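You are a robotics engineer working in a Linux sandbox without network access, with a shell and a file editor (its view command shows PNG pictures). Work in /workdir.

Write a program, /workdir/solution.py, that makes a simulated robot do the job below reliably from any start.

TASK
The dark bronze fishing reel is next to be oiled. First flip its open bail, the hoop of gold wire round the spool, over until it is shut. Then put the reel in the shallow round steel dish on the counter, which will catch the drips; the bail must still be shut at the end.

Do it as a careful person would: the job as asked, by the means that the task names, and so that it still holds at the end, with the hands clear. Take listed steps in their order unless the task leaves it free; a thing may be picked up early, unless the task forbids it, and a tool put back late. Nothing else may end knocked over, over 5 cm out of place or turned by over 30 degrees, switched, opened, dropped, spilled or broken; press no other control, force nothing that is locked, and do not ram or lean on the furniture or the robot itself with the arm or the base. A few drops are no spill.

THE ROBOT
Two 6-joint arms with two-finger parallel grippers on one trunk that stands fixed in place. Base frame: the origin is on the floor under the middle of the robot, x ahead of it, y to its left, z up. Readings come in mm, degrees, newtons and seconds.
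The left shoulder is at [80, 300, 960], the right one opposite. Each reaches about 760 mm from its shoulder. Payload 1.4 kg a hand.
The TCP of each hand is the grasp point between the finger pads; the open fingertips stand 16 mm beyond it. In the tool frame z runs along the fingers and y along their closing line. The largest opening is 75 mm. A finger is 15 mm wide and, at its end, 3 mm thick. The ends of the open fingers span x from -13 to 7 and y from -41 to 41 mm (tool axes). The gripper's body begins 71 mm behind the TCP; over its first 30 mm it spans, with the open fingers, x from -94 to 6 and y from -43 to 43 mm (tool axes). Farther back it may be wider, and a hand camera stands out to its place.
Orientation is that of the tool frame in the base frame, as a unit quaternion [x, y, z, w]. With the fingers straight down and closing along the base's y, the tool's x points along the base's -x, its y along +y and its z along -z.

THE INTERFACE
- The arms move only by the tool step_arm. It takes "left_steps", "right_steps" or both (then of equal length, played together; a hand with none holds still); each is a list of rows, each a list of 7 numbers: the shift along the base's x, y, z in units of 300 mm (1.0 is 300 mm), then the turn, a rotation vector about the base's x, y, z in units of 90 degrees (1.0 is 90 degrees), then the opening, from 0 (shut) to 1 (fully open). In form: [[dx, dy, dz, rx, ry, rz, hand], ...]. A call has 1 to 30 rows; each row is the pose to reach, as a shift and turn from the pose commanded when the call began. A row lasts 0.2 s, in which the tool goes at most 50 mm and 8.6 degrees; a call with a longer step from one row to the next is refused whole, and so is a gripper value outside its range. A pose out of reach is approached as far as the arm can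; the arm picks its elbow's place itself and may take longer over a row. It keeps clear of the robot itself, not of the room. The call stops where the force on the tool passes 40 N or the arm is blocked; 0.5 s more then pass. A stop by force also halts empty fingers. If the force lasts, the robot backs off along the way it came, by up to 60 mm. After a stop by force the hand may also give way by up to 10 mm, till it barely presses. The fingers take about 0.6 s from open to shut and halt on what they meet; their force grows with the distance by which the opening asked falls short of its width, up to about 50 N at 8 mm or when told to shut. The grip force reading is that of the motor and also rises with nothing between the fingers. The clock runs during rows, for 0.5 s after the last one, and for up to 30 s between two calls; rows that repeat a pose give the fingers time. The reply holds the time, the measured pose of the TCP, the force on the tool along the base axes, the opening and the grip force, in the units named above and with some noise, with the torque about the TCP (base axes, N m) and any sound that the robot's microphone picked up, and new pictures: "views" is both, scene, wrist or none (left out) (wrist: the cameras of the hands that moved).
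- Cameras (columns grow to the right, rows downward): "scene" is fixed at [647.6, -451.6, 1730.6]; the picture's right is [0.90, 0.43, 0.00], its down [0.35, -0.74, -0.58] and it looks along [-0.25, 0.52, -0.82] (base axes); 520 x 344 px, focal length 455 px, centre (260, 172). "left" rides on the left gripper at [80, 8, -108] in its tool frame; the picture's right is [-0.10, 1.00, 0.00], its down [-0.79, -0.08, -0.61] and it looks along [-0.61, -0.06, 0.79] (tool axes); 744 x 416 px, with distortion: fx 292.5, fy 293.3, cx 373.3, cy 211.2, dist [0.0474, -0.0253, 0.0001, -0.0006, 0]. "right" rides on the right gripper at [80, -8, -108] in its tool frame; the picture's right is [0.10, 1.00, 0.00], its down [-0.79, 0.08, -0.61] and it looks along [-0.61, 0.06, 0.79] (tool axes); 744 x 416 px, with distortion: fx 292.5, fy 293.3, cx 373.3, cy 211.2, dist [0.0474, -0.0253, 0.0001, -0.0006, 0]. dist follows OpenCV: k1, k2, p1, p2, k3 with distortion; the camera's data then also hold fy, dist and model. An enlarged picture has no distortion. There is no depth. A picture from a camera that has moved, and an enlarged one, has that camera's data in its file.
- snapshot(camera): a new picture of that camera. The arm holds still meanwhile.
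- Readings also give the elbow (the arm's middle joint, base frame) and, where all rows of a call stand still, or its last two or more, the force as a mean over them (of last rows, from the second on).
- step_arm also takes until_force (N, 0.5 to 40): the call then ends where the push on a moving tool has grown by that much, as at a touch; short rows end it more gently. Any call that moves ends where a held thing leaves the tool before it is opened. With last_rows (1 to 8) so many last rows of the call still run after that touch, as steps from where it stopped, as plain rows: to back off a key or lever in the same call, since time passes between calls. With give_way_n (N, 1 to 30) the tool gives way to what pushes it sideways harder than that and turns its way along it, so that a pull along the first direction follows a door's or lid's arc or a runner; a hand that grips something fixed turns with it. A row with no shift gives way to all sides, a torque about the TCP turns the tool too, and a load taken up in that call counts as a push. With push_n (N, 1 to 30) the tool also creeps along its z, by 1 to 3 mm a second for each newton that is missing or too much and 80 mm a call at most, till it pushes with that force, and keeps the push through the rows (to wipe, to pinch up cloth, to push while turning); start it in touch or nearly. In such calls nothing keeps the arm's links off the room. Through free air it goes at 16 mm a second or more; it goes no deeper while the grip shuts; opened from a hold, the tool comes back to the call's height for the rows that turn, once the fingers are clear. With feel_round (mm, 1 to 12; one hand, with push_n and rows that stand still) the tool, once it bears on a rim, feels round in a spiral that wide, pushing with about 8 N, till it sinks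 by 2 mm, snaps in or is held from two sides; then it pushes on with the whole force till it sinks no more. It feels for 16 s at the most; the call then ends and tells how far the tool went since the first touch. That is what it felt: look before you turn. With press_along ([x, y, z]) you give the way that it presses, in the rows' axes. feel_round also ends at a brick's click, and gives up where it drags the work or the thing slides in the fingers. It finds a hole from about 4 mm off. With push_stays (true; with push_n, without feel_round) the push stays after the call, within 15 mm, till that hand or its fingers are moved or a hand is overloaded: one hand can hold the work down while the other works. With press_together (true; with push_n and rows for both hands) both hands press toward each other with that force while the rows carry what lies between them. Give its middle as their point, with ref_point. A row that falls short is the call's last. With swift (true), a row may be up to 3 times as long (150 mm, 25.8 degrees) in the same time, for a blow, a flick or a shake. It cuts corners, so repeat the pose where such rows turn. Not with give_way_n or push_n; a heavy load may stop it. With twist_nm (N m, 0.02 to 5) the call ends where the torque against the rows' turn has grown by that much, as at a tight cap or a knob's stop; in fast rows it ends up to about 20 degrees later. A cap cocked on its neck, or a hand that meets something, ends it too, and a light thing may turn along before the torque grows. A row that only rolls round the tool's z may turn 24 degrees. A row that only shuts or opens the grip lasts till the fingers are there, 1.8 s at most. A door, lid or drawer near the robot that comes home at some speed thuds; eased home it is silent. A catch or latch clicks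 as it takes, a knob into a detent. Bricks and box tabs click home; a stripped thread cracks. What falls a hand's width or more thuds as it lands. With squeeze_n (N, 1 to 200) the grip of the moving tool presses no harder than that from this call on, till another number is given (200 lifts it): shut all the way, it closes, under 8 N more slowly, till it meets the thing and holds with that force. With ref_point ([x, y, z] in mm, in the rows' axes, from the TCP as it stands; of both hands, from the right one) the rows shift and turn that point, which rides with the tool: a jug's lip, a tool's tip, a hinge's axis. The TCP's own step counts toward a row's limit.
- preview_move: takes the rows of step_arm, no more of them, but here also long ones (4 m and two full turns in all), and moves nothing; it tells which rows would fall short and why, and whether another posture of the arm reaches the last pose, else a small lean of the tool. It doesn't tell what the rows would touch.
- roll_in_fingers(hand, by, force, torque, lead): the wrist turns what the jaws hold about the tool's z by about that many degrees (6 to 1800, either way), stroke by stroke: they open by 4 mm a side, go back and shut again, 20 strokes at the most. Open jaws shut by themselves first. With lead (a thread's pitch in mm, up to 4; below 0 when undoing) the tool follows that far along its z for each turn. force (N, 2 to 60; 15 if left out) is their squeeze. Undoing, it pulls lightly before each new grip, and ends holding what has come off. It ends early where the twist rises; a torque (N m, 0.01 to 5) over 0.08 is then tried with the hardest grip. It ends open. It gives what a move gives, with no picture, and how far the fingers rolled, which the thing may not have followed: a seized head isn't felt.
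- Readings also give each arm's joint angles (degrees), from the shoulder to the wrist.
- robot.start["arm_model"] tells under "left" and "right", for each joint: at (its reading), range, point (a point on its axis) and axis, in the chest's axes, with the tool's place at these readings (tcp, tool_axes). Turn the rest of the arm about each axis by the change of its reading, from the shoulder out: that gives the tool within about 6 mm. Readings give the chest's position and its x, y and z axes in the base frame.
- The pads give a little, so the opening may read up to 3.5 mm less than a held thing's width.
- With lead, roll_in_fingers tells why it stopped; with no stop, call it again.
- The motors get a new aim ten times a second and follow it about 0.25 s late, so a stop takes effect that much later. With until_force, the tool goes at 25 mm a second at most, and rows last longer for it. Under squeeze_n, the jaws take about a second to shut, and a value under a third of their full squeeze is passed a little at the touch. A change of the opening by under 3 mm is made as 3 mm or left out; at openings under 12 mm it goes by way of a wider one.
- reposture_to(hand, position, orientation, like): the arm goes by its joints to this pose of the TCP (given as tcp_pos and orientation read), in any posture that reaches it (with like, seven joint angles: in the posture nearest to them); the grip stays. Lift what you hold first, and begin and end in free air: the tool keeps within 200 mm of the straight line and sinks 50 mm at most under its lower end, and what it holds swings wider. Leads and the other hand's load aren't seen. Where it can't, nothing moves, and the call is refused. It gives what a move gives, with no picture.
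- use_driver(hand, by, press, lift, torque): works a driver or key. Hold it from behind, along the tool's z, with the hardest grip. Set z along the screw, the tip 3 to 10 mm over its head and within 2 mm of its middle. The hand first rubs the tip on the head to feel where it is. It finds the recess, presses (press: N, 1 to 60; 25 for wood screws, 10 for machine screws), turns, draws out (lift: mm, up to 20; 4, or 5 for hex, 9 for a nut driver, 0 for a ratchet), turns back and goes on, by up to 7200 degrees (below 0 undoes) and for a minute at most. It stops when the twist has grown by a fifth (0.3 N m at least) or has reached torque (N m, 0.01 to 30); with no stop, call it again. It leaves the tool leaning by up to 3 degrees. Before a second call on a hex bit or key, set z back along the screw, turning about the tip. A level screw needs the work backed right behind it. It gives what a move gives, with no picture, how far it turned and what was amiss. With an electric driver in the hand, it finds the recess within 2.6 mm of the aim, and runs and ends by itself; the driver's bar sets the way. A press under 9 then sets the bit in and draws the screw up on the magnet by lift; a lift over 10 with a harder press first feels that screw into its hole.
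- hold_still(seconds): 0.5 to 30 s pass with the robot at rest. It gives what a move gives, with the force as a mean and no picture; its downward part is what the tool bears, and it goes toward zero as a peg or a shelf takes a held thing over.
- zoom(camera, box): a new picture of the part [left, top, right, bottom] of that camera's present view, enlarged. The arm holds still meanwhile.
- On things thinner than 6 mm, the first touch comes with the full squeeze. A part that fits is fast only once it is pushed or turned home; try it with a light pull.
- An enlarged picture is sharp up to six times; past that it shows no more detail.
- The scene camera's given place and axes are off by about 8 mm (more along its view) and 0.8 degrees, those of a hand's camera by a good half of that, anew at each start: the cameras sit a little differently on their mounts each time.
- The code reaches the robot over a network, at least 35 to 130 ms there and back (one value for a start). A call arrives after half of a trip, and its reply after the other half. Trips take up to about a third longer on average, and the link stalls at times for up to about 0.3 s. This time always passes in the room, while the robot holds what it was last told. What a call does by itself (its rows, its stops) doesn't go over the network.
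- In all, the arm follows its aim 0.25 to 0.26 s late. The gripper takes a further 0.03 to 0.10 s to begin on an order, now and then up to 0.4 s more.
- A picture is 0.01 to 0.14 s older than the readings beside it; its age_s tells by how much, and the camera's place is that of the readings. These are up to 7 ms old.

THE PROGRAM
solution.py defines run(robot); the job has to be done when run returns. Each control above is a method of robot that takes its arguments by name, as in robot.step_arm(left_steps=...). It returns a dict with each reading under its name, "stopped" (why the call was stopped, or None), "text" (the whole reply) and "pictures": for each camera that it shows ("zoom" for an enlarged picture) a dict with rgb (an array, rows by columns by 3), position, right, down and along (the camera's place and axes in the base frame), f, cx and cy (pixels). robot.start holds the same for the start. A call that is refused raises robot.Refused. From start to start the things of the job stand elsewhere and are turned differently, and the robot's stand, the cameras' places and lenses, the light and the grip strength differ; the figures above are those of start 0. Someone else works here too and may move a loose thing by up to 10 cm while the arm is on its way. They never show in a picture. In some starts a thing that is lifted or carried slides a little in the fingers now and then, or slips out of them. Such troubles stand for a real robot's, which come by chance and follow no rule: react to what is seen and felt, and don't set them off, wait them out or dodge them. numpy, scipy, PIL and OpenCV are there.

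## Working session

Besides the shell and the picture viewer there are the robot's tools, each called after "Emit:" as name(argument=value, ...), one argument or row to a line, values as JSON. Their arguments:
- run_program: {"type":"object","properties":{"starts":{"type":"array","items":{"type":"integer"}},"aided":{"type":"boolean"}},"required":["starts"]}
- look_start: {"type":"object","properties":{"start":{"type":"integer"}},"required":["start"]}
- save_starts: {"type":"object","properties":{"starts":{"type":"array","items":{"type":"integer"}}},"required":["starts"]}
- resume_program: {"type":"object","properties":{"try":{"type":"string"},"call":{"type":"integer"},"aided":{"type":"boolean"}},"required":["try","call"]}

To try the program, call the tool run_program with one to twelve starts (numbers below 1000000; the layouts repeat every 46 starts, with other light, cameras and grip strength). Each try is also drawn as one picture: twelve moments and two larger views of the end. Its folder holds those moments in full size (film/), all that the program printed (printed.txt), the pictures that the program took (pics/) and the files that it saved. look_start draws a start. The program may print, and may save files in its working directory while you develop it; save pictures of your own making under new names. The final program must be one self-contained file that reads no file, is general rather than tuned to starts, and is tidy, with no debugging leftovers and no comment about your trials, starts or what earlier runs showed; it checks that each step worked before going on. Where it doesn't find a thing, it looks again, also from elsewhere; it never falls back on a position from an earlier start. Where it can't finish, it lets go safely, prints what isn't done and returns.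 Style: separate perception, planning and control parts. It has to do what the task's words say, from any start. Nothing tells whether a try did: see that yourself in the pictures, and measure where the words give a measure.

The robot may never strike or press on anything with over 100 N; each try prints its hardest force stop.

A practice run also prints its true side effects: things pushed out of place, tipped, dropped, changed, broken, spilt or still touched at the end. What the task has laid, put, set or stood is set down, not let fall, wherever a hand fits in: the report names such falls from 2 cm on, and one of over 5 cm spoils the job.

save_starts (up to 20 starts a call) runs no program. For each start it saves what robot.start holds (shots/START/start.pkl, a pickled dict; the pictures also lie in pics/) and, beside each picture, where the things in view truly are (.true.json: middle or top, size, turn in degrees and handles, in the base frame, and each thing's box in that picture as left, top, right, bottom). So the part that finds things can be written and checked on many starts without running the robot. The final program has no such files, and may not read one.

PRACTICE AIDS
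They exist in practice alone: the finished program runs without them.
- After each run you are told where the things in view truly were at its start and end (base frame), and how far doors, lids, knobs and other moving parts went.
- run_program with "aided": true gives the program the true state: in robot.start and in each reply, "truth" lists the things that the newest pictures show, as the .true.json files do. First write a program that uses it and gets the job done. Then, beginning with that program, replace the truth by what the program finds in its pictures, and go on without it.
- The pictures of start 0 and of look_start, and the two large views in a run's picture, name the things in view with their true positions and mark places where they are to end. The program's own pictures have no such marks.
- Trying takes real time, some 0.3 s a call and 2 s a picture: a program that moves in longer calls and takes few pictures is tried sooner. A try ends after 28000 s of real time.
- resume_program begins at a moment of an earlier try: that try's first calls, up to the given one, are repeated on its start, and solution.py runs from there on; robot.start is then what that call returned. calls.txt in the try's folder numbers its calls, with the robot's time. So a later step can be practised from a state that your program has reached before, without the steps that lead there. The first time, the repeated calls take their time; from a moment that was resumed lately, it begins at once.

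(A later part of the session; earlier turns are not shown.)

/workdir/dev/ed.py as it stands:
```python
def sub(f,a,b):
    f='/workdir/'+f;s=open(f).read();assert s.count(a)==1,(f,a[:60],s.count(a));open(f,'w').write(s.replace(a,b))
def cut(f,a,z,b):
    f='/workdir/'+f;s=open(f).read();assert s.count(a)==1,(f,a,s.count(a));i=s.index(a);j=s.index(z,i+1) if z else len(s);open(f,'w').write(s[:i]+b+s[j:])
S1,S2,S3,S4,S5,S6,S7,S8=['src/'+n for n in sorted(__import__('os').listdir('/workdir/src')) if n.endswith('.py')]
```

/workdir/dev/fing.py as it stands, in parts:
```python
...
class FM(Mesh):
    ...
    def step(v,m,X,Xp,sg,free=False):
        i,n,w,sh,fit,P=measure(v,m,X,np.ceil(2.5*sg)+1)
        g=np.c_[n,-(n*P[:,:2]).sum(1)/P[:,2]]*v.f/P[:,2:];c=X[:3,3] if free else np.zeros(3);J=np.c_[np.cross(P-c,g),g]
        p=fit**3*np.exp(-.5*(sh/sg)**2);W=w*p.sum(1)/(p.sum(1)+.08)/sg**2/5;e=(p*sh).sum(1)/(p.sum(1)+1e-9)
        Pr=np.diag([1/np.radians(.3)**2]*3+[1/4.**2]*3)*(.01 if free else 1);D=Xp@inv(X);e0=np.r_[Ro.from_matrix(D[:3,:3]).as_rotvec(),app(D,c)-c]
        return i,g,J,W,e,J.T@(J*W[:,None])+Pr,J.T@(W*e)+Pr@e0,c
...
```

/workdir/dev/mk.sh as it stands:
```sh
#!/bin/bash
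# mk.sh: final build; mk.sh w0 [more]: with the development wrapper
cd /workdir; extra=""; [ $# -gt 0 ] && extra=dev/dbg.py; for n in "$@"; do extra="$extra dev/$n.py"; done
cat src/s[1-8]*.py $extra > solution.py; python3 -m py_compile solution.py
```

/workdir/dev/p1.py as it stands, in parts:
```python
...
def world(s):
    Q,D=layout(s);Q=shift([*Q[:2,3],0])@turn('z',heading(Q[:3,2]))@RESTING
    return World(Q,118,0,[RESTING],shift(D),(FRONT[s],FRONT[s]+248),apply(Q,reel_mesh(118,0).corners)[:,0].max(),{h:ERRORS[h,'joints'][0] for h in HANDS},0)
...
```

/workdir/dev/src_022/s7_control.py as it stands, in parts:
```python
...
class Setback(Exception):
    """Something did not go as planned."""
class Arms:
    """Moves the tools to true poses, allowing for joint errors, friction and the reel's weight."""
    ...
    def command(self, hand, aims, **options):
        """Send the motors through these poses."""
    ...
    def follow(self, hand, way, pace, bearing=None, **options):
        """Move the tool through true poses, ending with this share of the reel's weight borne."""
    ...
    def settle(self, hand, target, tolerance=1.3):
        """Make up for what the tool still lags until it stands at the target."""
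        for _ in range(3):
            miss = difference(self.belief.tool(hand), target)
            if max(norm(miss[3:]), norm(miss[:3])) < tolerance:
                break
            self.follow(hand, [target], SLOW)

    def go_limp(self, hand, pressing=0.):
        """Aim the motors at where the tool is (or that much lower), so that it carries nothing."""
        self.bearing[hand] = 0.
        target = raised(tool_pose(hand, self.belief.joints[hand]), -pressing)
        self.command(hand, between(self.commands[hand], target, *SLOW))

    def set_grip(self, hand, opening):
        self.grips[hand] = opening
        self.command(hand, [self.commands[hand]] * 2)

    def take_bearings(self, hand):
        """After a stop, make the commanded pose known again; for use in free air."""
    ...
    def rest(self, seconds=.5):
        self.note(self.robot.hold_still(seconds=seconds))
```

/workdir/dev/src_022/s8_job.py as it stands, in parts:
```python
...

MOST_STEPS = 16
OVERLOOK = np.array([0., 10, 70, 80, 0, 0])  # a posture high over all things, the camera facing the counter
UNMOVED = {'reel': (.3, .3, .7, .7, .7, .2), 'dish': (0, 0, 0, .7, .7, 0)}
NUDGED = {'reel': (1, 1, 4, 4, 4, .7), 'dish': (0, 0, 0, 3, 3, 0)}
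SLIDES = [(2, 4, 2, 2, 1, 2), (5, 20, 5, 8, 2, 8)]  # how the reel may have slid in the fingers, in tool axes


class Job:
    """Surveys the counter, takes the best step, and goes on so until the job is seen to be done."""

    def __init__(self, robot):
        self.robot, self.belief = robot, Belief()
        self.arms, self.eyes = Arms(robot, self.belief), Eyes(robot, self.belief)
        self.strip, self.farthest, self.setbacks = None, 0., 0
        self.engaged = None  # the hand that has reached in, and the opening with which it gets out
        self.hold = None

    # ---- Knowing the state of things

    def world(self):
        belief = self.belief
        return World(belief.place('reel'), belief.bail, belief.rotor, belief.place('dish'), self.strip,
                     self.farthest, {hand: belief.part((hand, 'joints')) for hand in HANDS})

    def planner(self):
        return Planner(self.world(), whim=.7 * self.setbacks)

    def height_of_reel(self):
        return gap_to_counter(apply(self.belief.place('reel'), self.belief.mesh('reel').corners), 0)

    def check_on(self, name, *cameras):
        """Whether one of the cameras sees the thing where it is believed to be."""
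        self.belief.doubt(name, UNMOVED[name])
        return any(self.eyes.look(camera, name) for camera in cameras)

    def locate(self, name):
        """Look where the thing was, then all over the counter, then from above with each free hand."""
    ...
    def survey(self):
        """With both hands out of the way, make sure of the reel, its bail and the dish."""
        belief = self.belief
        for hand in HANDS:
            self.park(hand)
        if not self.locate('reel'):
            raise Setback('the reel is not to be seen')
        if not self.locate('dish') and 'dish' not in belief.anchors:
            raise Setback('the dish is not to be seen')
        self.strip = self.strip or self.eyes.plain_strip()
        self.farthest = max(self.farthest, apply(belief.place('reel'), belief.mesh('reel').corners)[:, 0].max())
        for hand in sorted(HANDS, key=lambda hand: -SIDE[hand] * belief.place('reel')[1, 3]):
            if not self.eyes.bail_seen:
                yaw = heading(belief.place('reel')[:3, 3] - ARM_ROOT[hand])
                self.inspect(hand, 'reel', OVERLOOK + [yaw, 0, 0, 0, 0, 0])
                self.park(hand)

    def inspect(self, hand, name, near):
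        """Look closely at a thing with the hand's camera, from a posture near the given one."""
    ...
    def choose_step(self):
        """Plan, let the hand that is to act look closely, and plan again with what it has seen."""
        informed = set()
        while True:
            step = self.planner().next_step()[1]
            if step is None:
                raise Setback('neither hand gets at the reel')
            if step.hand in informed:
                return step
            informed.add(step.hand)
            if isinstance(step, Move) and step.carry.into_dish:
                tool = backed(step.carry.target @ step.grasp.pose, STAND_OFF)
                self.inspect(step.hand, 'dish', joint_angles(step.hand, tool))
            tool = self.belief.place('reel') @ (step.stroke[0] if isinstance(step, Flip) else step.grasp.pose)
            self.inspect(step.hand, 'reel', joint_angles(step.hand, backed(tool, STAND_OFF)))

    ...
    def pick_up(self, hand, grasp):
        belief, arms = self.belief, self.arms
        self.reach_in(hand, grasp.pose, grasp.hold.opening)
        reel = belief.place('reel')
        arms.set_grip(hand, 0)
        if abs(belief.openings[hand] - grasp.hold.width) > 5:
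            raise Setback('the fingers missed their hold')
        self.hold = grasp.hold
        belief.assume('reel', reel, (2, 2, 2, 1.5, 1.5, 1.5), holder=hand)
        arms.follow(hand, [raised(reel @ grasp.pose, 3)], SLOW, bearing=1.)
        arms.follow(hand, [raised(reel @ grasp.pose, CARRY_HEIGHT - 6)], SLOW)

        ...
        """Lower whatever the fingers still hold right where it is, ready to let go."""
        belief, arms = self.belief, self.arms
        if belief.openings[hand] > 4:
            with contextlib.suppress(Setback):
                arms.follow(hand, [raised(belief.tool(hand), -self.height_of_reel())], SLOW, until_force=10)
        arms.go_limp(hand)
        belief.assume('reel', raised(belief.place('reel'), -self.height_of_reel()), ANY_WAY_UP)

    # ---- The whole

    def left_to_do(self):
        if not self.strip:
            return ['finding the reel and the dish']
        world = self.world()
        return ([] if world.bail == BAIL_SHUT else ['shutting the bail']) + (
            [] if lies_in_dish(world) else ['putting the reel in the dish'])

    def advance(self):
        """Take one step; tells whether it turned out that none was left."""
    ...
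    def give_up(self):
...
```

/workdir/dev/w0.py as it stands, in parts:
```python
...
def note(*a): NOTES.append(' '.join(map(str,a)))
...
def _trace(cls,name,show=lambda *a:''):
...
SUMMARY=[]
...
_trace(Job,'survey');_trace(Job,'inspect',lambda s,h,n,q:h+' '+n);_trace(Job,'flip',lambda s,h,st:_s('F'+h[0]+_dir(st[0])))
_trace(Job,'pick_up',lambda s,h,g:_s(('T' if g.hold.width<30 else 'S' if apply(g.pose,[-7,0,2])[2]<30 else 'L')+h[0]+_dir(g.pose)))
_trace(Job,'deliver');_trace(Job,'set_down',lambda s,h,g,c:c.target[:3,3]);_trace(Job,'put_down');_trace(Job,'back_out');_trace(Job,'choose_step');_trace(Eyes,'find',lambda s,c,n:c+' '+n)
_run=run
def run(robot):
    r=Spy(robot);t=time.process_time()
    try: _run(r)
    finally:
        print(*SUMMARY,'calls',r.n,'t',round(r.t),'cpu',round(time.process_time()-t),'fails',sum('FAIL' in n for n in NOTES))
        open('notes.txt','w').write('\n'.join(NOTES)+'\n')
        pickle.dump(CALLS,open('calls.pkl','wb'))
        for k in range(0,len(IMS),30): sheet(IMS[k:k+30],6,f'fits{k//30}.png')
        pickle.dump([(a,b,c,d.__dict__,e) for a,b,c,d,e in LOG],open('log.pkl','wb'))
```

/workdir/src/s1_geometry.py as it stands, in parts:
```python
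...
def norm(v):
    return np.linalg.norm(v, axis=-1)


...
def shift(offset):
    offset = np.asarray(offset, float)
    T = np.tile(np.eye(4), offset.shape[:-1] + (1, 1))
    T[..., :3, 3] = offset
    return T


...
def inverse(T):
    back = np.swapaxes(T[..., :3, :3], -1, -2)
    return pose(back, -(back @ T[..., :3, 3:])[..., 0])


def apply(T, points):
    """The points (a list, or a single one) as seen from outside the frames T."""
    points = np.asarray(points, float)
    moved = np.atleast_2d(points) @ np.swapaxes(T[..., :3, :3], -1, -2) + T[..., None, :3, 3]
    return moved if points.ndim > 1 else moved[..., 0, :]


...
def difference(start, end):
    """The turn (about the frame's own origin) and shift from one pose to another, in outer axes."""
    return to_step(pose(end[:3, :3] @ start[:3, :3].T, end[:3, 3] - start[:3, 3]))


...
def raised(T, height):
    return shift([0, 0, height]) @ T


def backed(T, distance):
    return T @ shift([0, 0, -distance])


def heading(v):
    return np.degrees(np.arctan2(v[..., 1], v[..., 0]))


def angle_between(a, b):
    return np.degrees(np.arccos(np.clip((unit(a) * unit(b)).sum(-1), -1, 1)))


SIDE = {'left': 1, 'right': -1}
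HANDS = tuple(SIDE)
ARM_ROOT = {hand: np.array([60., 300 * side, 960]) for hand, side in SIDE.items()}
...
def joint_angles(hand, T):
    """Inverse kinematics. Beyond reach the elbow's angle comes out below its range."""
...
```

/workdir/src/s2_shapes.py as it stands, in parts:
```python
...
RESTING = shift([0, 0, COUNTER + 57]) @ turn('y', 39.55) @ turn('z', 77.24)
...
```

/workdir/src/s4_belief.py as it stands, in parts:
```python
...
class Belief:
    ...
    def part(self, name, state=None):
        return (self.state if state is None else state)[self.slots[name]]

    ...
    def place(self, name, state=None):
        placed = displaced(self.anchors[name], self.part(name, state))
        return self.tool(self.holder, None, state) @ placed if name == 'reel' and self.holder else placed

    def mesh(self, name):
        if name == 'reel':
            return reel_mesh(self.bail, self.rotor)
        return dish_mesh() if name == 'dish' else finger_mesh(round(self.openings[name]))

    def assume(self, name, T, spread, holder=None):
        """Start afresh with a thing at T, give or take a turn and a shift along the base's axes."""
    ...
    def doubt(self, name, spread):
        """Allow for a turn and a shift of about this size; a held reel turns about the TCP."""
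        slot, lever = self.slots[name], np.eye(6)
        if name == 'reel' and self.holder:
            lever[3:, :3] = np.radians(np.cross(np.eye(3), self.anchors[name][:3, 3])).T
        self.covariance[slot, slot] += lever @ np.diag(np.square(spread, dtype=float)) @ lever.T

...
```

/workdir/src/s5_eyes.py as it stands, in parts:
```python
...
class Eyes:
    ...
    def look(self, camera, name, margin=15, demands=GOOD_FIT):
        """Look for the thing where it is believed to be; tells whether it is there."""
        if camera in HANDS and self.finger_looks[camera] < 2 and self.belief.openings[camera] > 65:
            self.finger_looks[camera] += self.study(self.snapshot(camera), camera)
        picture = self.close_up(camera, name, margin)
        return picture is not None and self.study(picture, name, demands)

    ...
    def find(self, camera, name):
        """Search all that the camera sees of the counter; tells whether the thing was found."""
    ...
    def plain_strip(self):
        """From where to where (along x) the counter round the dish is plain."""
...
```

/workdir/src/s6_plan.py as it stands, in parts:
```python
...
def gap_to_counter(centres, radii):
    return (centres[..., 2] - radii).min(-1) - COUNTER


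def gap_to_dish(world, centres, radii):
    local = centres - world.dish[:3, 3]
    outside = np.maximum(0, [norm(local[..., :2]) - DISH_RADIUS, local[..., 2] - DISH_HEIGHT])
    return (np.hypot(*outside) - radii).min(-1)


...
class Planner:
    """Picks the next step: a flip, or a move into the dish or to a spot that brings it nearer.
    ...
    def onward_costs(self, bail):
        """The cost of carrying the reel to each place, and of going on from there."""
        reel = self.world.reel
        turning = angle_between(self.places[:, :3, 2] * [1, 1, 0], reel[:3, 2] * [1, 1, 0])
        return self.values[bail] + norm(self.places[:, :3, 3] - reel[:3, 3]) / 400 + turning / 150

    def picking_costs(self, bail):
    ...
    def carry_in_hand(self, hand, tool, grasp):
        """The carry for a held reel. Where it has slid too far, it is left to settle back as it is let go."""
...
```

```bash
cd /workdir; python3 - <<'E'
exec(open('dev/ed.py').read())
sub(S6,"""        return self.values[bail] + norm(self.places[:, :3, 3] - reel[:3, 3]) / 400 + turning / 150
""","""        distance, aside = norm(self.places[:, :3, 3] - reel[:3, 3]), self.places[:, 1, 3]
        return self.values[bail] + distance / 400 + turning / 150 + (aside / 400) ** 2
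""")
sub(S8,"MOST_STEPS = 16\n","MOST_STEPS, MOST_REPEATS = 20, 4\n")
cut(S8,"SLIDES =","\n\n\nclass Job","SETTLED, SLID = (2, 4, 2, 1, 1, 1), (12, 12, 12, 5, 3, 5)  # of the reel in the fingers, in tool axes")
sub(S8,"self.strip, self.farthest, self.setbacks = None, 0., 0","self.strip, self.farthest, self.attitudes, self.setbacks = None, 0., [RESTING], 0")
sub(S8,"        self.hold = None\n","        self.grasp = None\n")
cut(S8,"    def world(self):","    def check_on",'''    def world(self):
        belief = self.belief
        offsets = {hand: belief.part((hand, 'joints')) for hand in HANDS}
        return World(belief.place('reel'), belief.bail, belief.rotor, self.attitudes, belief.place('dish'),
                     self.strip, self.farthest, offsets, leeway=4 if belief.holder else min(4, self.setbacks))

    def planner(self):
        return Planner(self.world(), whim=.7 * self.setbacks)

''')
cut(S8,"        self.strip = self.strip or self.eyes.plain_strip()","        for hand in sorted(HANDS, key",'''        self.strip = self.strip or self.eyes.plain_strip()
        reel = belief.place('reel')
        points = apply(reel, belief.mesh('reel').corners)
        self.farthest, self.attitudes = max(self.farthest, points[:, 0].max()), [RESTING]
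        if angle_between(reel[2, :3], RESTING[2, :3]) > 30 and gap_to_dish(self.world(), points, 0) > 0:
            self.attitudes.append(shift(reel[:3, 3] * [-1, -1, 0]) @ reel)
''')
sub(S8,"key=lambda hand: -SIDE[hand] * belief.place('reel')[1, 3])","key=lambda hand: -SIDE[hand] * reel[1, 3])")
sub(S8,"yaw = heading(belief.place('reel')[:3, 3] - ARM_ROOT[hand])","yaw = heading(reel[:3, 3] - ARM_ROOT[hand])")
sub(S8,"""                tool = backed(step.carry.target @ step.grasp.pose, STAND_OFF)
                self.inspect(step.hand, 'dish', joint_angles(step.hand, tool))
""","""                self.inspect(step.hand, 'dish', joint_angles(step.hand, backed(step.carry.end, STAND_OFF)))
""")
cut(S8,"        self.hold = grasp.hold\n","    # ---- The whole",'''        self.grasp = grasp
        belief.assume('reel', reel, (2, 2, 2, 1, 1, 1), holder=hand)
        arms.follow(hand, [raised(reel @ grasp.pose, 3)], SLOW, bearing=1.)
        lifted = raised(reel @ grasp.pose, CARRY_HEIGHT - 6)
        arms.follow(hand, [lifted], SLOW)
        arms.settle(hand, lifted, tolerance=8)

    def still_holds(self, hand):
        """Feel and see how the reel now sits in the fingers; tells whether it is still held well."""
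        belief = self.belief
        self.arms.rest()
        if abs(belief.openings[hand] - self.grasp.hold.width) > 6:
            return False
        belief.doubt('reel', SETTLED)
        if self.eyes.look(hand, 'reel'):
            return True
        belief.doubt('reel', SLID)
        return any(self.eyes.look(camera, 'reel', margin=35) for camera in (hand, 'scene'))

    def deliver(self, hand):
        """Carry the reel to the best place, and lower it once it is seen to hover over that."""
        belief, arms = self.belief, self.arms
        for legs in range(5):
            if not self.still_holds(hand):
                self.put_down(hand)
                raise Setback('the reel has slipped')
            carry = self.planner().carry_in_hand(hand, belief.tool(hand), self.grasp)
            if carry is None:
                break
            if legs and len(carry.way) < 4:
                return self.set_down(hand, carry)
            arms.follow(hand, carry.way, CARRYING)
            arms.rest()
            if carry.into_dish and not (self.check_on('dish', hand, 'scene') or self.eyes.find(hand, 'dish')):
                self.locate('dish')
        self.put_down(hand)
        raise Setback('no place was found to which the reel can be carried')

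    def set_down(self, hand, carry):
        self.arms.follow(hand, carry.way, CARRYING)
        self.arms.follow(hand, [raised(carry.end, 12)], SLOW)
        self.arms.settle(hand, raised(carry.end, 12), tolerance=.9)
        self.belief.doubt('dish', NUDGED['dish'])
        self.let_go(hand, carry.end, carry.target)

    def put_down(self, hand):
        """Set down whatever the fingers still hold right where it is."""
        belief, tool = self.belief, self.belief.tool(hand)
        reel = tool @ inverse(self.grasp.pose)
        height = gap_to_counter(apply(reel, belief.mesh('reel').corners), 0)
        if belief.openings[hand] > 4:
            self.let_go(hand, raised(tool, -height), raised(reel, -height))
        else:
            self.arms.shed_load(hand)
        belief.assume('reel', raised(reel, -height), ANY_WAY_UP)

    def let_go(self, hand, tool, place):
        """Lower the reel till its weight is off the hand, then open and stay with it as it settles."""
        arms = self.arms
        arms.follow(hand, [tool], SLOW)
        arms.go_limp(hand, pressing=3)
        arms.go_limp(hand)
        self.belief.assume('reel', place, (3, 3, 4, 7, 7, 2))
        arms.set_grip(hand, self.grasp.hold.opening)
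        arms.settle(hand, tool, tolerance=5)

''')
cut(S8,"def run(robot):",None,'''def run(robot):
    job, troubles = Job(robot), []
    for _ in range(MOST_STEPS):
        try:
            if job.advance():
                print('Done: the bail is shut and the reel lies in the dish.')
                return
            troubles.clear()
        except (Setback, robot.Refused) as setback:
            print('Setback:', setback)
            job.setbacks += 1
            troubles.append(str(setback))
            if troubles.count(troubles[-1]) == MOST_REPEATS:
                break
    job.give_up()
''')
sub(S7,'''    def set_grip(self''','''    def shed_load(self, hand):
        """Stop allowing for a weight that has left the hand; for use in free air."""
        self.bearing[hand] = 0.
        self.adrift.add(hand)
        self.take_bearings(hand)

    def set_grip(self''')
sub('dev/w0.py',"_trace(Job,'set_down',lambda s,h,g,c:c.target[:3,3])","_trace(Job,'set_down',lambda s,h,c:(c.target[:3,3],difference(s.belief.tool(h),c.end)))")
sub('dev/w0.py',"('T' if g.hold.width<30","('U' if g.hold.width==11 else 'T' if g.hold.width<30")
E
cat > dev/w1.py <<'E'

# ---------------------------------------------------------------- trouble injected to test the recovery
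import zlib
PLAN={}
_init=Job.__init__
def _init2(self,robot):
    _init(self,robot);p=robot.start['pictures']['scene']['position']
    self.rng=np.random.default_rng(zlib.crc32(repr((p,robot.start['left_tcp_pos'])).encode()))
    PLAN['kind']=KINDS[self.rng.integers(len(KINDS))];PLAN['n']=0;SUMMARY.append('['+PLAN['kind']+']');JOB.append(self)
JOB=[];Job.__init__=_init2
_follow=Arms.follow
def _follow2(self,hand,way,pace,*a,**k):
    job=JOB[0];kind=PLAN['kind']
    if pace==CARRYING and len(way)>4 and not PLAN['n'] and kind in('slip','slide'):
        PLAN['n']=1;m=int(job.rng.integers(2,len(way)-1));_follow(self,hand,way[:m],pace);note('INJECT',kind)
        g=self.belief.openings[hand]
        try:
            if kind=='slip': self.command(hand,[self.commands[hand]]*8,squeeze_n=1)
            else:
                self.command(hand,[self.commands[hand]]*2,squeeze_n=5 if g>30 else 3)
        finally: self.note(self.robot.step_arm(**{hand+'_steps':[[0,0,0,0,0,0,0]]*3},squeeze_n=200));note('opening',g,self.belief.openings[hand])
        return _follow(self,hand,way[m:],pace)
    return _follow(self,hand,way,pace,*a,**k)
Arms.follow=_follow2
def _displace(job,name):
    a=job.rng.uniform(0,6.28);d=job.rng.uniform(30,100)*np.array([np.cos(a),np.sin(a),0]);PLAN['n']=1;note('INJECT',name,d)
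    job.belief.anchors[name]=shift(d)@job.belief.anchors[name]
_pick=Job.pick_up
def _pick2(self,hand,grasp):
    if PLAN['kind']=='dish' and not PLAN['n'] and self.belief.bail==0: _displace(self,'dish')
    return _pick(self,hand,grasp)
Job.pick_up=_pick2
_check=Job.check_on
def _check2(self,name,*cams):
    if PLAN['kind']=='reel' and not PLAN['n'] and name=='reel' and len(cams)==2 and not self.belief.holder: _displace(self,'reel')
    return _check(self,name,*cams)
Job.check_on=_check2
E
echo "KINDS=['slip','slip','slide','slide','dish','reel']" > dev/k1.py; dev/mk.sh w0 k1 w1
```

```text
(no output)
```

Emit:
run_program(
  starts=[113,114,119,118,121,124,127,129,133,134],
  aided=true,
)

```text
start 113: the program ran to its end; ended at 215 s after 125 calls; force stops 0; side effects: none; picture: runs/024_start113/film.png
truly, at the start (base frame, mm): bronze reel bail middle [675.0, 175.0, 987.0], turned to 118.0 degrees (shut 0.0, open 118.0); bronze reel middle [633.0, 235.0, 949.0], turned 169.0 degrees; parts dish middle [524.0, -103.0, 911.0], turned -140.0 degrees; bronze reel anti-reverse switch middle [619.0, 171.0, 944.0], turned to -22.0 degrees (shut -22.0, open 22.0); bronze reel rotor middle [639.0, 196.0, 960.0], turned to -2.4 degrees (shut 0.0, open 360.0); bronze reel spool middle [655.0, 198.0, 980.0], turned 169.0 degrees; bronze reel drag knob middle [674.0, 199.0, 1002.0], turned 169.0 degrees; bronze reel crank middle [661.0, 190.0, 917.0], turned to -0.5 degrees (shut 0.0, open 360.0); bronze reel grip middle [715.0, 180.0, 917.0], turned to 2.1 degrees (shut 0.0, open 360.0)
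truly, at the end (base frame, mm): bronze reel bail middle [501.0, -128.0, 1003.0], turned to -0.0 degrees (shut 0.0, open 118.0); bronze reel middle [546.0, -97.0, 951.0], turned 99.0 degrees; parts dish middle [525.0, -103.0, 911.0], turned -140.0 degrees; bronze reel drag knob middle [533.0, -150.0, 1003.0], turned 99.0 degrees; bronze reel spool middle [522.0, -133.0, 982.0], turned 99.0 degrees; bronze reel grip middle [526.0, -193.0, 917.0], turned to -1236.6 degrees (shut 0.0, open 360.0); bronze reel anti-reverse switch middle [482.0, -109.0, 950.0], turned to -22.0 degrees (shut -22.0, open 22.0); bronze reel rotor middle [513.0, -118.0, 963.0], turned to -3.5 degrees (shut 0.0, open 360.0)
truly, parts that move: bronze reel bail turns from 0 (shut) to 118 (open) degrees: 118 at the start, -0 to 118 on the way, -0 at the end; bronze reel anti-reverse switch turns from -22 (shut) to 22 (open) degrees: -22 at the start, -22 to -22 on the way, -22 at the end; bronze reel rotor turns from 0 (shut) to 360 (open) degrees: -2.4 at the start, -3.9 to -1.7 on the way, -3.5 at the end; bronze reel crank turns from 0 (shut) to 360 (open) degrees: -0.5 at the start, -0.8 to -0.3 on the way, -0.7 at the end; bronze reel grip turns from 0 (shut) to 360 (open) degrees: 2.1 at the start, -1431.9 to 8.2 on the way, -1236.6 at the end; medium silver reel rotor turns from 0 (shut) to 360 (open) degrees: -0 at the start, -0 to -0 on the way, -0 at the end; medium silver reel bail turns from 0 (shut) to 118 (open) degrees: -0 at the start, -0 to -0 on the way, -0 at the end; large silver reel bail turns from 0 (shut) to 118 (open) degrees: -0 at the start, -0 to -0 on the way, -0 at the end
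Setback: the left arm stopped short: stopped in row 2 (left hand): the arm was blocked; the commanded pose is now the measured one
Done: the bail is shut and the reel lies in the dish.
[slide] Tl(179,17) Fr(-40,11) Lr(-64,40) calls 125 t 214 cpu 63 fails 0

start 114: the program ran to its end; ended at 470 s after 238 calls; force stops 0; side effects: none; picture: runs/024_start114/film.png
truly, at the start (base frame, mm): bronze reel bail middle [671.0, 65.0, 987.0], turned to 118.0 degrees (shut 0.0, open 118.0); bronze reel middle [685.0, 136.0, 949.0], turned 123.0 degrees; parts dish middle [637.0, -170.0, 911.0], turned -90.0 degrees; bronze reel rotor middle [661.0, 105.0, 960.0], turned to -1.9 degrees (shut 0.0, open 360.0); bronze reel crank middle [673.0, 85.0, 917.0], turned to -0.4 degrees (shut 0.0, open 360.0); bronze reel spool middle [674.0, 95.0, 980.0], turned 123.0 degrees; bronze reel drag knob middle [688.0, 82.0, 1002.0], turned 123.0 degrees; bronze reel grip middle [703.0, 39.0, 917.0], turned to 2.0 degrees (shut 0.0, open 360.0)
truly, at the end (base frame, mm): bronze reel bail middle [720.0, -323.0, 1008.0], turned to 118.0 degrees (shut 0.0, open 118.0); bronze reel middle [675.0, -345.0, 950.0], turned -91.0 degrees; parts dish middle [640.0, -182.0, 911.0], turned -95.0 degrees
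truly, parts that move: bronze reel bail turns from 0 (shut) to 118 (open) degrees: 118 at the start, 118 to 118 on the way, 118 at the end; bronze reel rotor turns from 0 (shut) to 360 (open) degrees: -1.9 at the start, -3.5 to 84.5 on the way, 83.7 at the end; bronze reel crank turns from 0 (shut) to 360 (open) degrees: -0.4 at the start, -0.7 to 16.2 on the way, 16.1 at the end; bronze reel grip turns from 0 (shut) to 360 (open) degrees: 2 at the start, -231.6 to 143.8 on the way, -227.2 at the end; bronze reel anti-reverse switch turns from -22 (shut) to 22 (open) degrees: -22 at the start, -22 to -22 on the way, -22 at the end; small silver reel rotor turns from 0 (shut) to 360 (open) degrees: -0 at the start, -0 to -0 on the way, -0 at the end; small silver reel bail turns from 0 (shut) to 118 (open) degrees: -0 at the start, -0 to -0 on the way, -0 at the end; small silver reel crank turns from 0 (shut) to 360 (open) degrees: -0 at the start, -0 to -0 on the way, -0 at the end
Setback: no place was found to which the reel can be carried
Setback: the right arm stopped short: stopped in row 4 (right hand): the arm was blocked; the commanded pose is now the measured one
Setback: no place was found to which the reel can be carried
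Setback: neither hand gets at the reel
Setback: neither hand gets at the reel
Setback: neither hand gets at the reel
Setback: neither hand gets at the reel
Not done: shutting the bail and putting the reel in the dish
[slide] Tl(-164,15) Sl(-172,24) Tl(147,17) Tr(163,18) Tr(115,19) calls 238 t 464 cpu 163 fails 3

start 119: the program ran to its end; ended at 322 s after 157 calls; force stops 0; side effects: none; picture: runs/024_start119/film.png
truly, at the start (base frame, mm): bronze reel bail middle [696.0, 130.0, 987.0], turned to 118.0 degrees (shut 0.0, open 118.0); bronze reel middle [709.0, 202.0, 949.0], turned 124.0 degrees; parts dish middle [676.0, -205.0, 911.0], turned -126.0 degrees; bronze reel rotor middle [686.0, 170.0, 960.0], turned to -1.7 degrees (shut 0.0, open 360.0); bronze reel spool middle [698.0, 160.0, 980.0], turned 124.0 degrees; bronze reel drag knob middle [713.0, 148.0, 1002.0], turned 124.0 degrees; bronze reel grip middle [729.0, 106.0, 917.0], turned to 1.9 degrees (shut 0.0, open 360.0)
truly, at the end (base frame, mm): bronze reel bail middle [645.0, -194.0, 1005.0], turned to -0.0 degrees (shut 0.0, open 118.0); bronze reel middle [689.0, -217.0, 951.0], turned 41.0 degrees; parts dish middle [674.0, -202.0, 911.0], turned -126.0 degrees; bronze reel drag knob middle [637.0, -231.0, 1004.0], turned 41.0 degrees
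truly, parts that move: bronze reel bail turns from 0 (shut) to 118 (open) degrees: 118 at the start, -0 to 118 on the way, -0 at the end; bronze reel rotor turns from 0 (shut) to 360 (open) degrees: -1.7 at the start, -2.1 to 11.1 on the way, 8.1 at the end; bronze reel grip turns from 0 (shut) to 360 (open) degrees: 1.9 at the start, -146.4 to 2.4 on the way, -136.8 at the end; small silver reel rotor turns from 0 (shut) to 360 (open) degrees: -0 at the start, -0 to -0 on the way, -0 at the end; small silver reel bail turns from 0 (shut) to 118 (open) degrees: -0 at the start, -0 to -0 on the way, -0 at the end; small silver reel crank turns from 0 (shut) to 360 (open) degrees: -0 at the start, -0 to -0 on the way, -0 at the end; bronze reel anti-reverse switch turns from -22 (shut) to 22 (open) degrees: -22 at the start, -22 to -22 on the way, -22 at the end; bronze reel crank turns from 0 (shut) to 360 (open) degrees: -0.3 at the start, -0.4 to 2.1 on the way, 1.6 at the end
Done: the bail is shut and the reel lies in the dish.
[slide] Tl(179,17) Sl(-116,20) Fr(-4,3) Lr(-71,24) calls 157 t 321 cpu 121 fails 3

start 118: the program ran to its end; ended at 206 s after 112 calls; force stops 0; side effects: none; picture: runs/024_start118/film.png
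truly, at the start (base frame, mm): bronze reel bail middle [644.0, 117.0, 986.0], turned to 118.0 degrees (shut 0.0, open 118.0); bronze reel middle [632.0, 189.0, 949.0], turned 143.0 degrees; parts dish middle [530.0, -162.0, 911.0], turned -114.0 degrees; bronze reel anti-reverse switch middle [592.0, 138.0, 944.0], turned to -22.0 degrees (shut -22.0, open 22.0); bronze reel rotor middle [621.0, 152.0, 960.0], turned to -2.8 degrees (shut 0.0, open 360.0); bronze reel spool middle [636.0, 146.0, 980.0], turned 143.0 degrees; bronze reel drag knob middle [653.0, 139.0, 1002.0], turned 143.0 degrees; bronze reel crank middle [638.0, 137.0, 917.0], turned to -0.5 degrees (shut 0.0, open 360.0); bronze reel grip middle [683.0, 104.0, 917.0], turned to 1.9 degrees (shut 0.0, open 360.0)
truly, at the end (base frame, mm): bronze reel bail middle [507.0, -183.0, 1004.0], turned to -0.0 degrees (shut 0.0, open 118.0); bronze reel middle [555.0, -159.0, 951.0], turned 92.0 degrees; parts dish middle [530.0, -162.0, 911.0], turned -114.0 degrees; bronze reel drag knob middle [535.0, -209.0, 1003.0], turned 92.0 degrees; bronze reel spool middle [527.0, -191.0, 982.0], turned 92.0 degrees; bronze reel grip middle [522.0, -252.0, 917.0], turned to -486.6 degrees (shut 0.0, open 360.0); bronze reel anti-reverse switch middle [489.0, -162.0, 950.0], turned to -22.0 degrees (shut -22.0, open 22.0); bronze reel rotor middle [520.0, -175.0, 963.0], turned to -1.8 degrees (shut 0.0, open 360.0); bronze reel crank middle [518.0, -197.0, 920.0], turned to -0.3 degrees (shut 0.0, open 360.0)
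truly, parts that move: bronze reel bail turns from 0 (shut) to 118 (open) degrees: 118 at the start, -0 to 118 on the way, -0 at the end; bronze reel anti-reverse switch turns from -22 (shut) to 22 (open) degrees: -22 at the start, -22 to -22 on the way, -22 at the end; bronze reel rotor turns from 0 (shut) to 360 (open) degrees: -2.8 at the start, -3.5 to 1.3 on the way, -1.8 at the end; bronze reel crank turns from 0 (shut) to 360 (open) degrees: -0.5 at the start, -0.7 to 0.2 on the way, -0.3 at the end; bronze reel grip turns from 0 (shut) to 360 (open) degrees: 1.9 at the start, -491.6 to 18.5 on the way, -486.6 at the end; medium silver reel rotor turns from 0 (shut) to 360 (open) degrees: -0 at the start, -0 to -0 on the way, -0 at the end; small silver reel bail turns from 0 (shut) to 118 (open) degrees: -0 at the start, -0 to -0 on the way, -0 at the end; small silver reel rotor turns from 0 (shut) to 360 (open) degrees: -0 at the start, -0 to -0 on the way, -0 at the end
Done: the bail is shut and the reel lies in the dish.
[slide] Tl(179,17) Fr(-41,11) Lr(-64,40) calls 112 t 205 cpu 67 fails 1

start 121: the program ran to its end; ended at 216 s after 105 calls; force stops 0; side effects: none; picture: runs/024_start121/film.png
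truly, at the start (base frame, mm): bronze reel bail middle [613.0, 206.0, 987.0], turned to 118.0 degrees (shut 0.0, open 118.0); bronze reel middle [544.0, 183.0, 949.0], turned -116.0 degrees; parts dish middle [407.0, -186.0, 911.0], turned -116.0 degrees; bronze reel drag knob middle [589.0, 212.0, 1002.0], turned -116.0 degrees; bronze reel spool middle [586.0, 194.0, 980.0], turned -116.0 degrees; bronze reel rotor middle [583.0, 178.0, 960.0], turned to -0.7 degrees (shut 0.0, open 360.0); bronze reel crank middle [595.0, 198.0, 917.0], turned to -0.1 degrees (shut 0.0, open 360.0); bronze reel grip middle [619.0, 247.0, 917.0], turned to 3.7 degrees (shut 0.0, open 360.0); bronze reel anti-reverse switch middle [602.0, 152.0, 944.0], turned to -22.0 degrees (shut -22.0, open 22.0)
truly, at the end (base frame, mm): bronze reel bail middle [426.0, -183.0, 1006.0], turned to -0.0 degrees (shut 0.0, open 118.0); bronze reel middle [384.0, -178.0, 951.0], turned -119.0 degrees; parts dish middle [407.0, -187.0, 911.0], turned -117.0 degrees; bronze reel spool middle [424.0, -165.0, 982.0], turned -119.0 degrees; bronze reel rotor middle [422.0, -182.0, 963.0], turned to 20.3 degrees (shut 0.0, open 360.0); bronze reel drag knob middle [427.0, -145.0, 1003.0], turned -119.0 degrees; bronze reel anti-reverse switch middle [442.0, -209.0, 950.0], turned to -22.0 degrees (shut -22.0, open 22.0); bronze reel crank middle [437.0, -165.0, 920.0], turned to 3.9 degrees (shut 0.0, open 360.0); bronze reel grip middle [462.0, -117.0, 917.0], turned to 7.6 degrees (shut 0.0, open 360.0)
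truly, parts that move: bronze reel bail turns from 0 (shut) to 118 (open) degrees: 118 at the start, -0 to 118 on the way, -0 at the end; bronze reel rotor turns from 0 (shut) to 360 (open) degrees: -0.7 at the start, -3.7 to 21.3 on the way, 20.3 at the end; bronze reel crank turns from 0 (shut) to 360 (open) degrees: -0.1 at the start, -0.7 to 4.1 on the way, 3.9 at the end; bronze reel grip turns from 0 (shut) to 360 (open) degrees: 3.7 at the start, 3.7 to 8.4 on the way, 7.6 at the end; bronze reel anti-reverse switch turns from -22 (shut) to 22 (open) degrees: -22 at the start, -22 to -22 on the way, -22 at the end; small silver reel rotor turns from 0 (shut) to 360 (open) degrees: -0 at the start, -0 to -0 on the way, -0 at the end; small silver reel bail turns from 0 (shut) to 118 (open) degrees: -0 at the start, -0 to -0 on the way, -0 at the end; small silver reel crank turns from 0 (shut) to 360 (open) degrees: -0 at the start, -0 to -0 on the way, -0 at the end
Setback: the left arm stopped short: stopped in row 2 (left hand): the held thing left the tool; the commanded pose is now the measured one
Setback: the reel has slipped
Done: the bail is shut and the reel lies in the dish.
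[slide] Fl(33,24) Ll(61,37) Ll(55,31) calls 105 t 215 cpu 69 fails 0

start 124: the program ran to its end; ended at 242 s after 119 calls; force stops 0; side effects: none; picture: runs/024_start124/film.png
truly, at the start (base frame, mm): bronze reel bail middle [592.0, 82.0, 986.0], turned to 118.0 degrees (shut 0.0, open 118.0); bronze reel middle [617.0, 150.0, 949.0], turned 114.0 degrees; parts dish middle [530.0, 30.0, 911.0], turned -100.0 degrees; bronze reel rotor middle [589.0, 123.0, 960.0], turned to -2.8 degrees (shut 0.0, open 360.0); bronze reel crank middle [597.0, 102.0, 917.0], turned to -0.5 degrees (shut 0.0, open 360.0); bronze reel spool middle [599.0, 111.0, 980.0], turned 114.0 degrees; bronze reel drag knob middle [611.0, 97.0, 1002.0], turned 114.0 degrees; bronze reel grip middle [619.0, 52.0, 917.0], turned to 1.8 degrees (shut 0.0, open 360.0)
truly, at the end (base frame, mm): bronze reel bail middle [513.0, 28.0, 1006.0], turned to -0.0 degrees (shut 0.0, open 118.0); bronze reel middle [548.0, 10.0, 951.0], turned 40.0 degrees; parts dish middle [530.0, 30.0, 911.0], turned -100.0 degrees
truly, parts that move: bronze reel bail turns from 0 (shut) to 118 (open) degrees: 118 at the start, -0 to 118 on the way, -0 at the end; bronze reel rotor turns from 0 (shut) to 360 (open) degrees: -2.8 at the start, -2.8 to 28.7 on the way, 26 at the end; bronze reel crank turns from 0 (shut) to 360 (open) degrees: -0.5 at the start, -0.5 to 5.5 on the way, 5 at the end; bronze reel grip turns from 0 (shut) to 360 (open) degrees: 1.8 at the start, 1.8 to 40.4 on the way, 40.4 at the end; bronze reel anti-reverse switch turns from -22 (shut) to 22 (open) degrees: -22 at the start, -22 to -22 on the way, -22 at the end; large silver reel bail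 turns from 0 (shut) to 118 (open) degrees: -0 at the start, -0 to -0 on the way, -0 at the end; large silver reel rotor turns from 0 (shut) to 360 (open) degrees: 0 at the start, 0 to 0 on the way, 0 at the end; small silver reel rotor turns from 0 (shut) to 360 (open) degrees: -0 at the start, -0 to -0 on the way, -0 at the end
Done: the bail is shut and the reel lies in the dish.
[slip] Sl(-97,25) Fr(0,13) Ll(-64,40) calls 119 t 241 cpu 91 fails 2

start 127: the program ran to its end; ended at 233 s after 127 calls; force stops 0; side effects: none; picture: runs/024_start127/film.png
truly, at the start (base frame, mm): bronze reel bail middle [659.0, 165.0, 986.0], turned to 118.0 degrees (shut 0.0, open 118.0); bronze reel middle [657.0, 237.0, 949.0], turned 136.0 degrees; parts dish middle [398.0, -127.0, 911.0], turned -29.0 degrees; bronze reel anti-reverse switch middle [610.0, 192.0, 944.0], turned to -22.0 degrees (shut -22.0, open 22.0); bronze reel rotor middle [641.0, 202.0, 960.0], turned to -2.8 degrees (shut 0.0, open 360.0); bronze reel spool middle [655.0, 194.0, 980.0], turned 136.0 degrees; bronze reel drag knob middle [671.0, 186.0, 1002.0], turned 136.0 degrees; bronze reel crank middle [656.0, 185.0, 917.0], turned to -0.5 degrees (shut 0.0, open 360.0); bronze reel grip middle [696.0, 147.0, 917.0], turned to 2.4 degrees (shut 0.0, open 360.0)
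truly, at the end (base frame, mm): bronze reel bail middle [384.0, -154.0, 1003.0], turned to -0.0 degrees (shut 0.0, open 118.0); bronze reel middle [421.0, -115.0, 951.0], turned 111.0 degrees; parts dish middle [399.0, -126.0, 911.0], turned -29.0 degrees; bronze reel drag knob middle [419.0, -169.0, 1003.0], turned 111.0 degrees; bronze reel spool middle [405.0, -155.0, 982.0], turned 111.0 degrees; bronze reel rotor middle [393.0, -142.0, 963.0], turned to -2.8 degrees (shut 0.0, open 360.0); bronze reel anti-reverse switch middle [360.0, -140.0, 950.0], turned to -22.0 degrees (shut -22.0, open 22.0); bronze reel grip middle [421.0, -213.0, 917.0], turned to 10.4 degrees (shut 0.0, open 360.0); bronze reel crank middle [398.0, -163.0, 920.0], turned to -0.5 degrees (shut 0.0, open 360.0)
truly, parts that move: bronze reel bail turns from 0 (shut) to 118 (open) degrees: 118 at the start, -0 to 118 on the way, -0 at the end; bronze reel anti-reverse switch turns from -22 (shut) to 22 (open) degrees: -22 at the start, -22 to -22 on the way, -22 at the end; bronze reel rotor turns from 0 (shut) to 360 (open) degrees: -2.8 at the start, -3.5 to -2.8 on the way, -2.8 at the end; bronze reel crank turns from 0 (shut) to 360 (open) degrees: -0.5 at the start, -0.7 to -0.5 on the way, -0.5 at the end; bronze reel grip turns from 0 (shut) to 360 (open) degrees: 2.4 at the start, 2.1 to 11.6 on the way, 10.4 at the end; medium silver reel rotor turns from 0 (shut) to 360 (open) degrees: -0 at the start, -0 to -0 on the way, -0 at the end; small silver reel rotor turns from 0 (shut) to 360 (open) degrees: -0 at the start, -0 to -0 on the way, -0 at the end; small silver reel crank turns from 0 (shut) to 360 (open) degrees: -0 at the start, -0 to -0 on the way, -0 at the end
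Setback: the reel is not where it was
Done: the bail is shut and the reel lies in the dish.
[reel] Tl(179,17) Tl(179,17) Fr(-41,11) Lr(-64,40) calls 127 t 232 cpu 77 fails 2

start 129: the program ran to its end; ended at 246 s after 118 calls; force stops 0; side effects: none; picture: runs/024_start129/film.png
truly, at the start (base frame, mm): bronze reel bail middle [658.0, 128.0, 987.0], turned to 118.0 degrees (shut 0.0, open 118.0); bronze reel middle [680.0, 197.0, 949.0], turned 117.0 degrees; parts dish middle [701.0, -225.0, 911.0], turned 155.0 degrees; bronze reel rotor middle [653.0, 169.0, 960.0], turned to -1.7 degrees (shut 0.0, open 360.0); bronze reel spool middle [664.0, 157.0, 980.0], turned 117.0 degrees; bronze reel drag knob middle [677.0, 144.0, 1002.0], turned 117.0 degrees
truly, at the end (base frame, mm): bronze reel bail middle [684.0, -231.0, 1006.0], turned to -0.0 degrees (shut 0.0, open 118.0); bronze reel middle [726.0, -225.0, 951.0], turned 76.0 degrees; parts dish middle [701.0, -224.0, 911.0], turned 155.0 degrees
truly, parts that move: bronze reel bail turns from 0 (shut) to 118 (open) degrees: 118 at the start, -0 to 118 on the way, -0 at the end; bronze reel rotor turns from 0 (shut) to 360 (open) degrees: -1.7 at the start, -2.5 to 24.4 on the way, 21.8 at the end; small silver reel rotor turns from 0 (shut) to 360 (open) degrees: -0 at the start, -0 to -0 on the way, -0 at the end; small silver reel bail turns from 0 (shut) to 118 (open) degrees: -0 at the start, -0 to -0 on the way, -0 at the end; small silver reel crank turns from 0 (shut) to 360 (open) degrees: -0 at the start, -0 to -0 on the way, -0 at the end; small silver reel grip turns from 0 (shut) to 360 (open) degrees: 0 at the start, 0 to 0 on the way, 0 at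 the end; bronze reel anti-reverse switch turns from -22 (shut) to 22 (open) degrees: -22 at the start, -22 to -22 on the way, -22 at the end; bronze reel crank turns from 0 (shut) to 360 (open) degrees: -0.3 at the start, -0.5 to 4.7 on the way, 4.2 at the end
Done: the bail is shut and the reel lies in the dish.
[slide] Tl(179,17) Fr(-65,0) Lr(-78,30) calls 118 t 244 cpu 89 fails 2

start 133: the program ran to its end; ended at 227 s after 108 calls; force stops 0; side effects: none; picture: runs/024_start133/film.png
truly, at the start (base frame, mm): bronze reel bail middle [527.0, 173.0, 987.0], turned to 118.0 degrees (shut 0.0, open 118.0); bronze reel middle [464.0, 211.0, 949.0], turned -166.0 degrees; parts dish middle [505.0, -103.0, 911.0], turned -103.0 degrees; bronze reel rotor middle [486.0, 178.0, 960.0], turned to -1.8 degrees (shut 0.0, open 360.0); bronze reel spool middle [500.0, 186.0, 980.0], turned -166.0 degrees; bronze reel grip middle [562.0, 195.0, 917.0], turned to 1.9 degrees (shut 0.0, open 360.0)
truly, at the end (base frame, mm): bronze reel bail middle [527.0, -96.0, 1005.0], turned to -0.0 degrees (shut 0.0, open 118.0); bronze reel middle [478.0, -93.0, 951.0], turned -117.0 degrees; parts dish middle [505.0, -103.0, 911.0], turned -103.0 degrees
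truly, parts that move: bronze reel bail turns from 0 (shut) to 118 (open) degrees: 118 at the start, -0 to 118 on the way, -0 at the end; bronze reel rotor turns from 0 (shut) to 360 (open) degrees: -1.8 at the start, -2.2 to 10.3 on the way, 9.6 at the end; bronze reel grip turns from 0 (shut) to 360 (open) degrees: 1.9 at the start, 1.9 to 29.5 on the way, 29.5 at the end; bronze reel anti-reverse switch turns from -22 (shut) to 22 (open) degrees: -22 at the start, -22 to -22 on the way, -22 at the end; small silver reel rotor turns from 0 (shut) to 360 (open) degrees: -0 at the start, -0 to -0 on the way, -0 at the end; small silver reel crank turns from 0 (shut) to 360 (open) degrees: -0 at the start, -0 to -0 on the way, -0 at the end; small silver reel grip turns from 0 (shut) to 360 (open) degrees: 0 at the start, 0 to 0 on the way, 0 at the end; bronze reel crank turns from 0 (shut) to 360 (open) degrees: -0.3 at the start, -0.4 to 2 on the way, 1.9 at the end
Setback: the left arm stopped short: stopped in row 4 (left hand): the held thing left the tool; the commanded pose is now the measured one
Setback: the reel has slipped
Done: the bail is shut and the reel lies in the dish.
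[slip] Fl(83,11) Ll(81,33) Ll(61,37) calls 108 t 226 cpu 89 fails 0

start 134: the program ran to its end; ended at 237 s after 133 calls; force stops 0; side effects: none; picture: runs/024_start134/film.png
truly, at the start (base frame, mm): bronze reel bail middle [555.0, 240.0, 986.0], turned to 118.0 degrees (shut 0.0, open 118.0); bronze reel middle [556.0, 167.0, 949.0], turned -45.0 degrees; parts dish middle [724.0, -81.0, 911.0], turned 95.0 degrees; bronze reel grip middle [518.0, 258.0, 917.0], turned to 1.6 degrees (shut 0.0, open 360.0); bronze reel crank middle [557.0, 219.0, 917.0], turned to -0.5 degrees (shut 0.0, open 360.0); bronze reel drag knob middle [542.0, 219.0, 1002.0], turned -45.0 degrees; bronze reel spool middle [559.0, 210.0, 980.0], turned -45.0 degrees; bronze reel rotor middle [573.0, 202.0, 960.0], turned to -2.8 degrees (shut 0.0, open 360.0)
truly, at the end (base frame, mm): bronze reel bail middle [729.0, -59.0, 1004.0], turned to -0.0 degrees (shut 0.0, open 118.0); bronze reel middle [706.0, -106.0, 951.0], turned -50.0 degrees; parts dish middle [728.0, -88.0, 911.0], turned 93.0 degrees
truly, parts that move: bronze reel bail turns from 0 (shut) to 118 (open) degrees: 118 at the start, -0 to 118 on the way, -0 at the end; bronze reel grip turns from 0 (shut) to 360 (open) degrees: 1.6 at the start, 1.6 to 5.2 on the way, 3.5 at the end; bronze reel crank turns from 0 (shut) to 360 (open) degrees: -0.5 at the start, -0.7 to 0.8 on the way, 0.3 at the end; bronze reel rotor turns from 0 (shut) to 360 (open) degrees: -2.8 at the start, -3.5 to 4.1 on the way, 1.5 at the end; small silver reel rotor turns from 0 (shut) to 360 (open) degrees: -0 at the start, -0 to -0 on the way, -0 at the end; small silver reel crank turns from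 0 (shut) to 360 (open) degrees: -0 at the start, -0 to -0 on the way, -0 at the end; large silver reel bail turns from 0 (shut) to 118 (open) degrees: -0 at the start, -0 to -0 on the way, -0 at the end; large silver reel rotor turns from 0 (shut) to 360 (open) degrees: 0 at the start, 0 to 0 on the way, 0 at the end
Setback: the left arm stopped short: stopped in row 2 (left hand): the held thing left the tool; the commanded pose is now the measured one
Setback: the reel has slipped
Done: the bail is shut and the reel lies in the dish.
[slide] Fl(0,13) Ll(0,50) Lr(67,21) calls 133 t 236 cpu 77 fails 6
```

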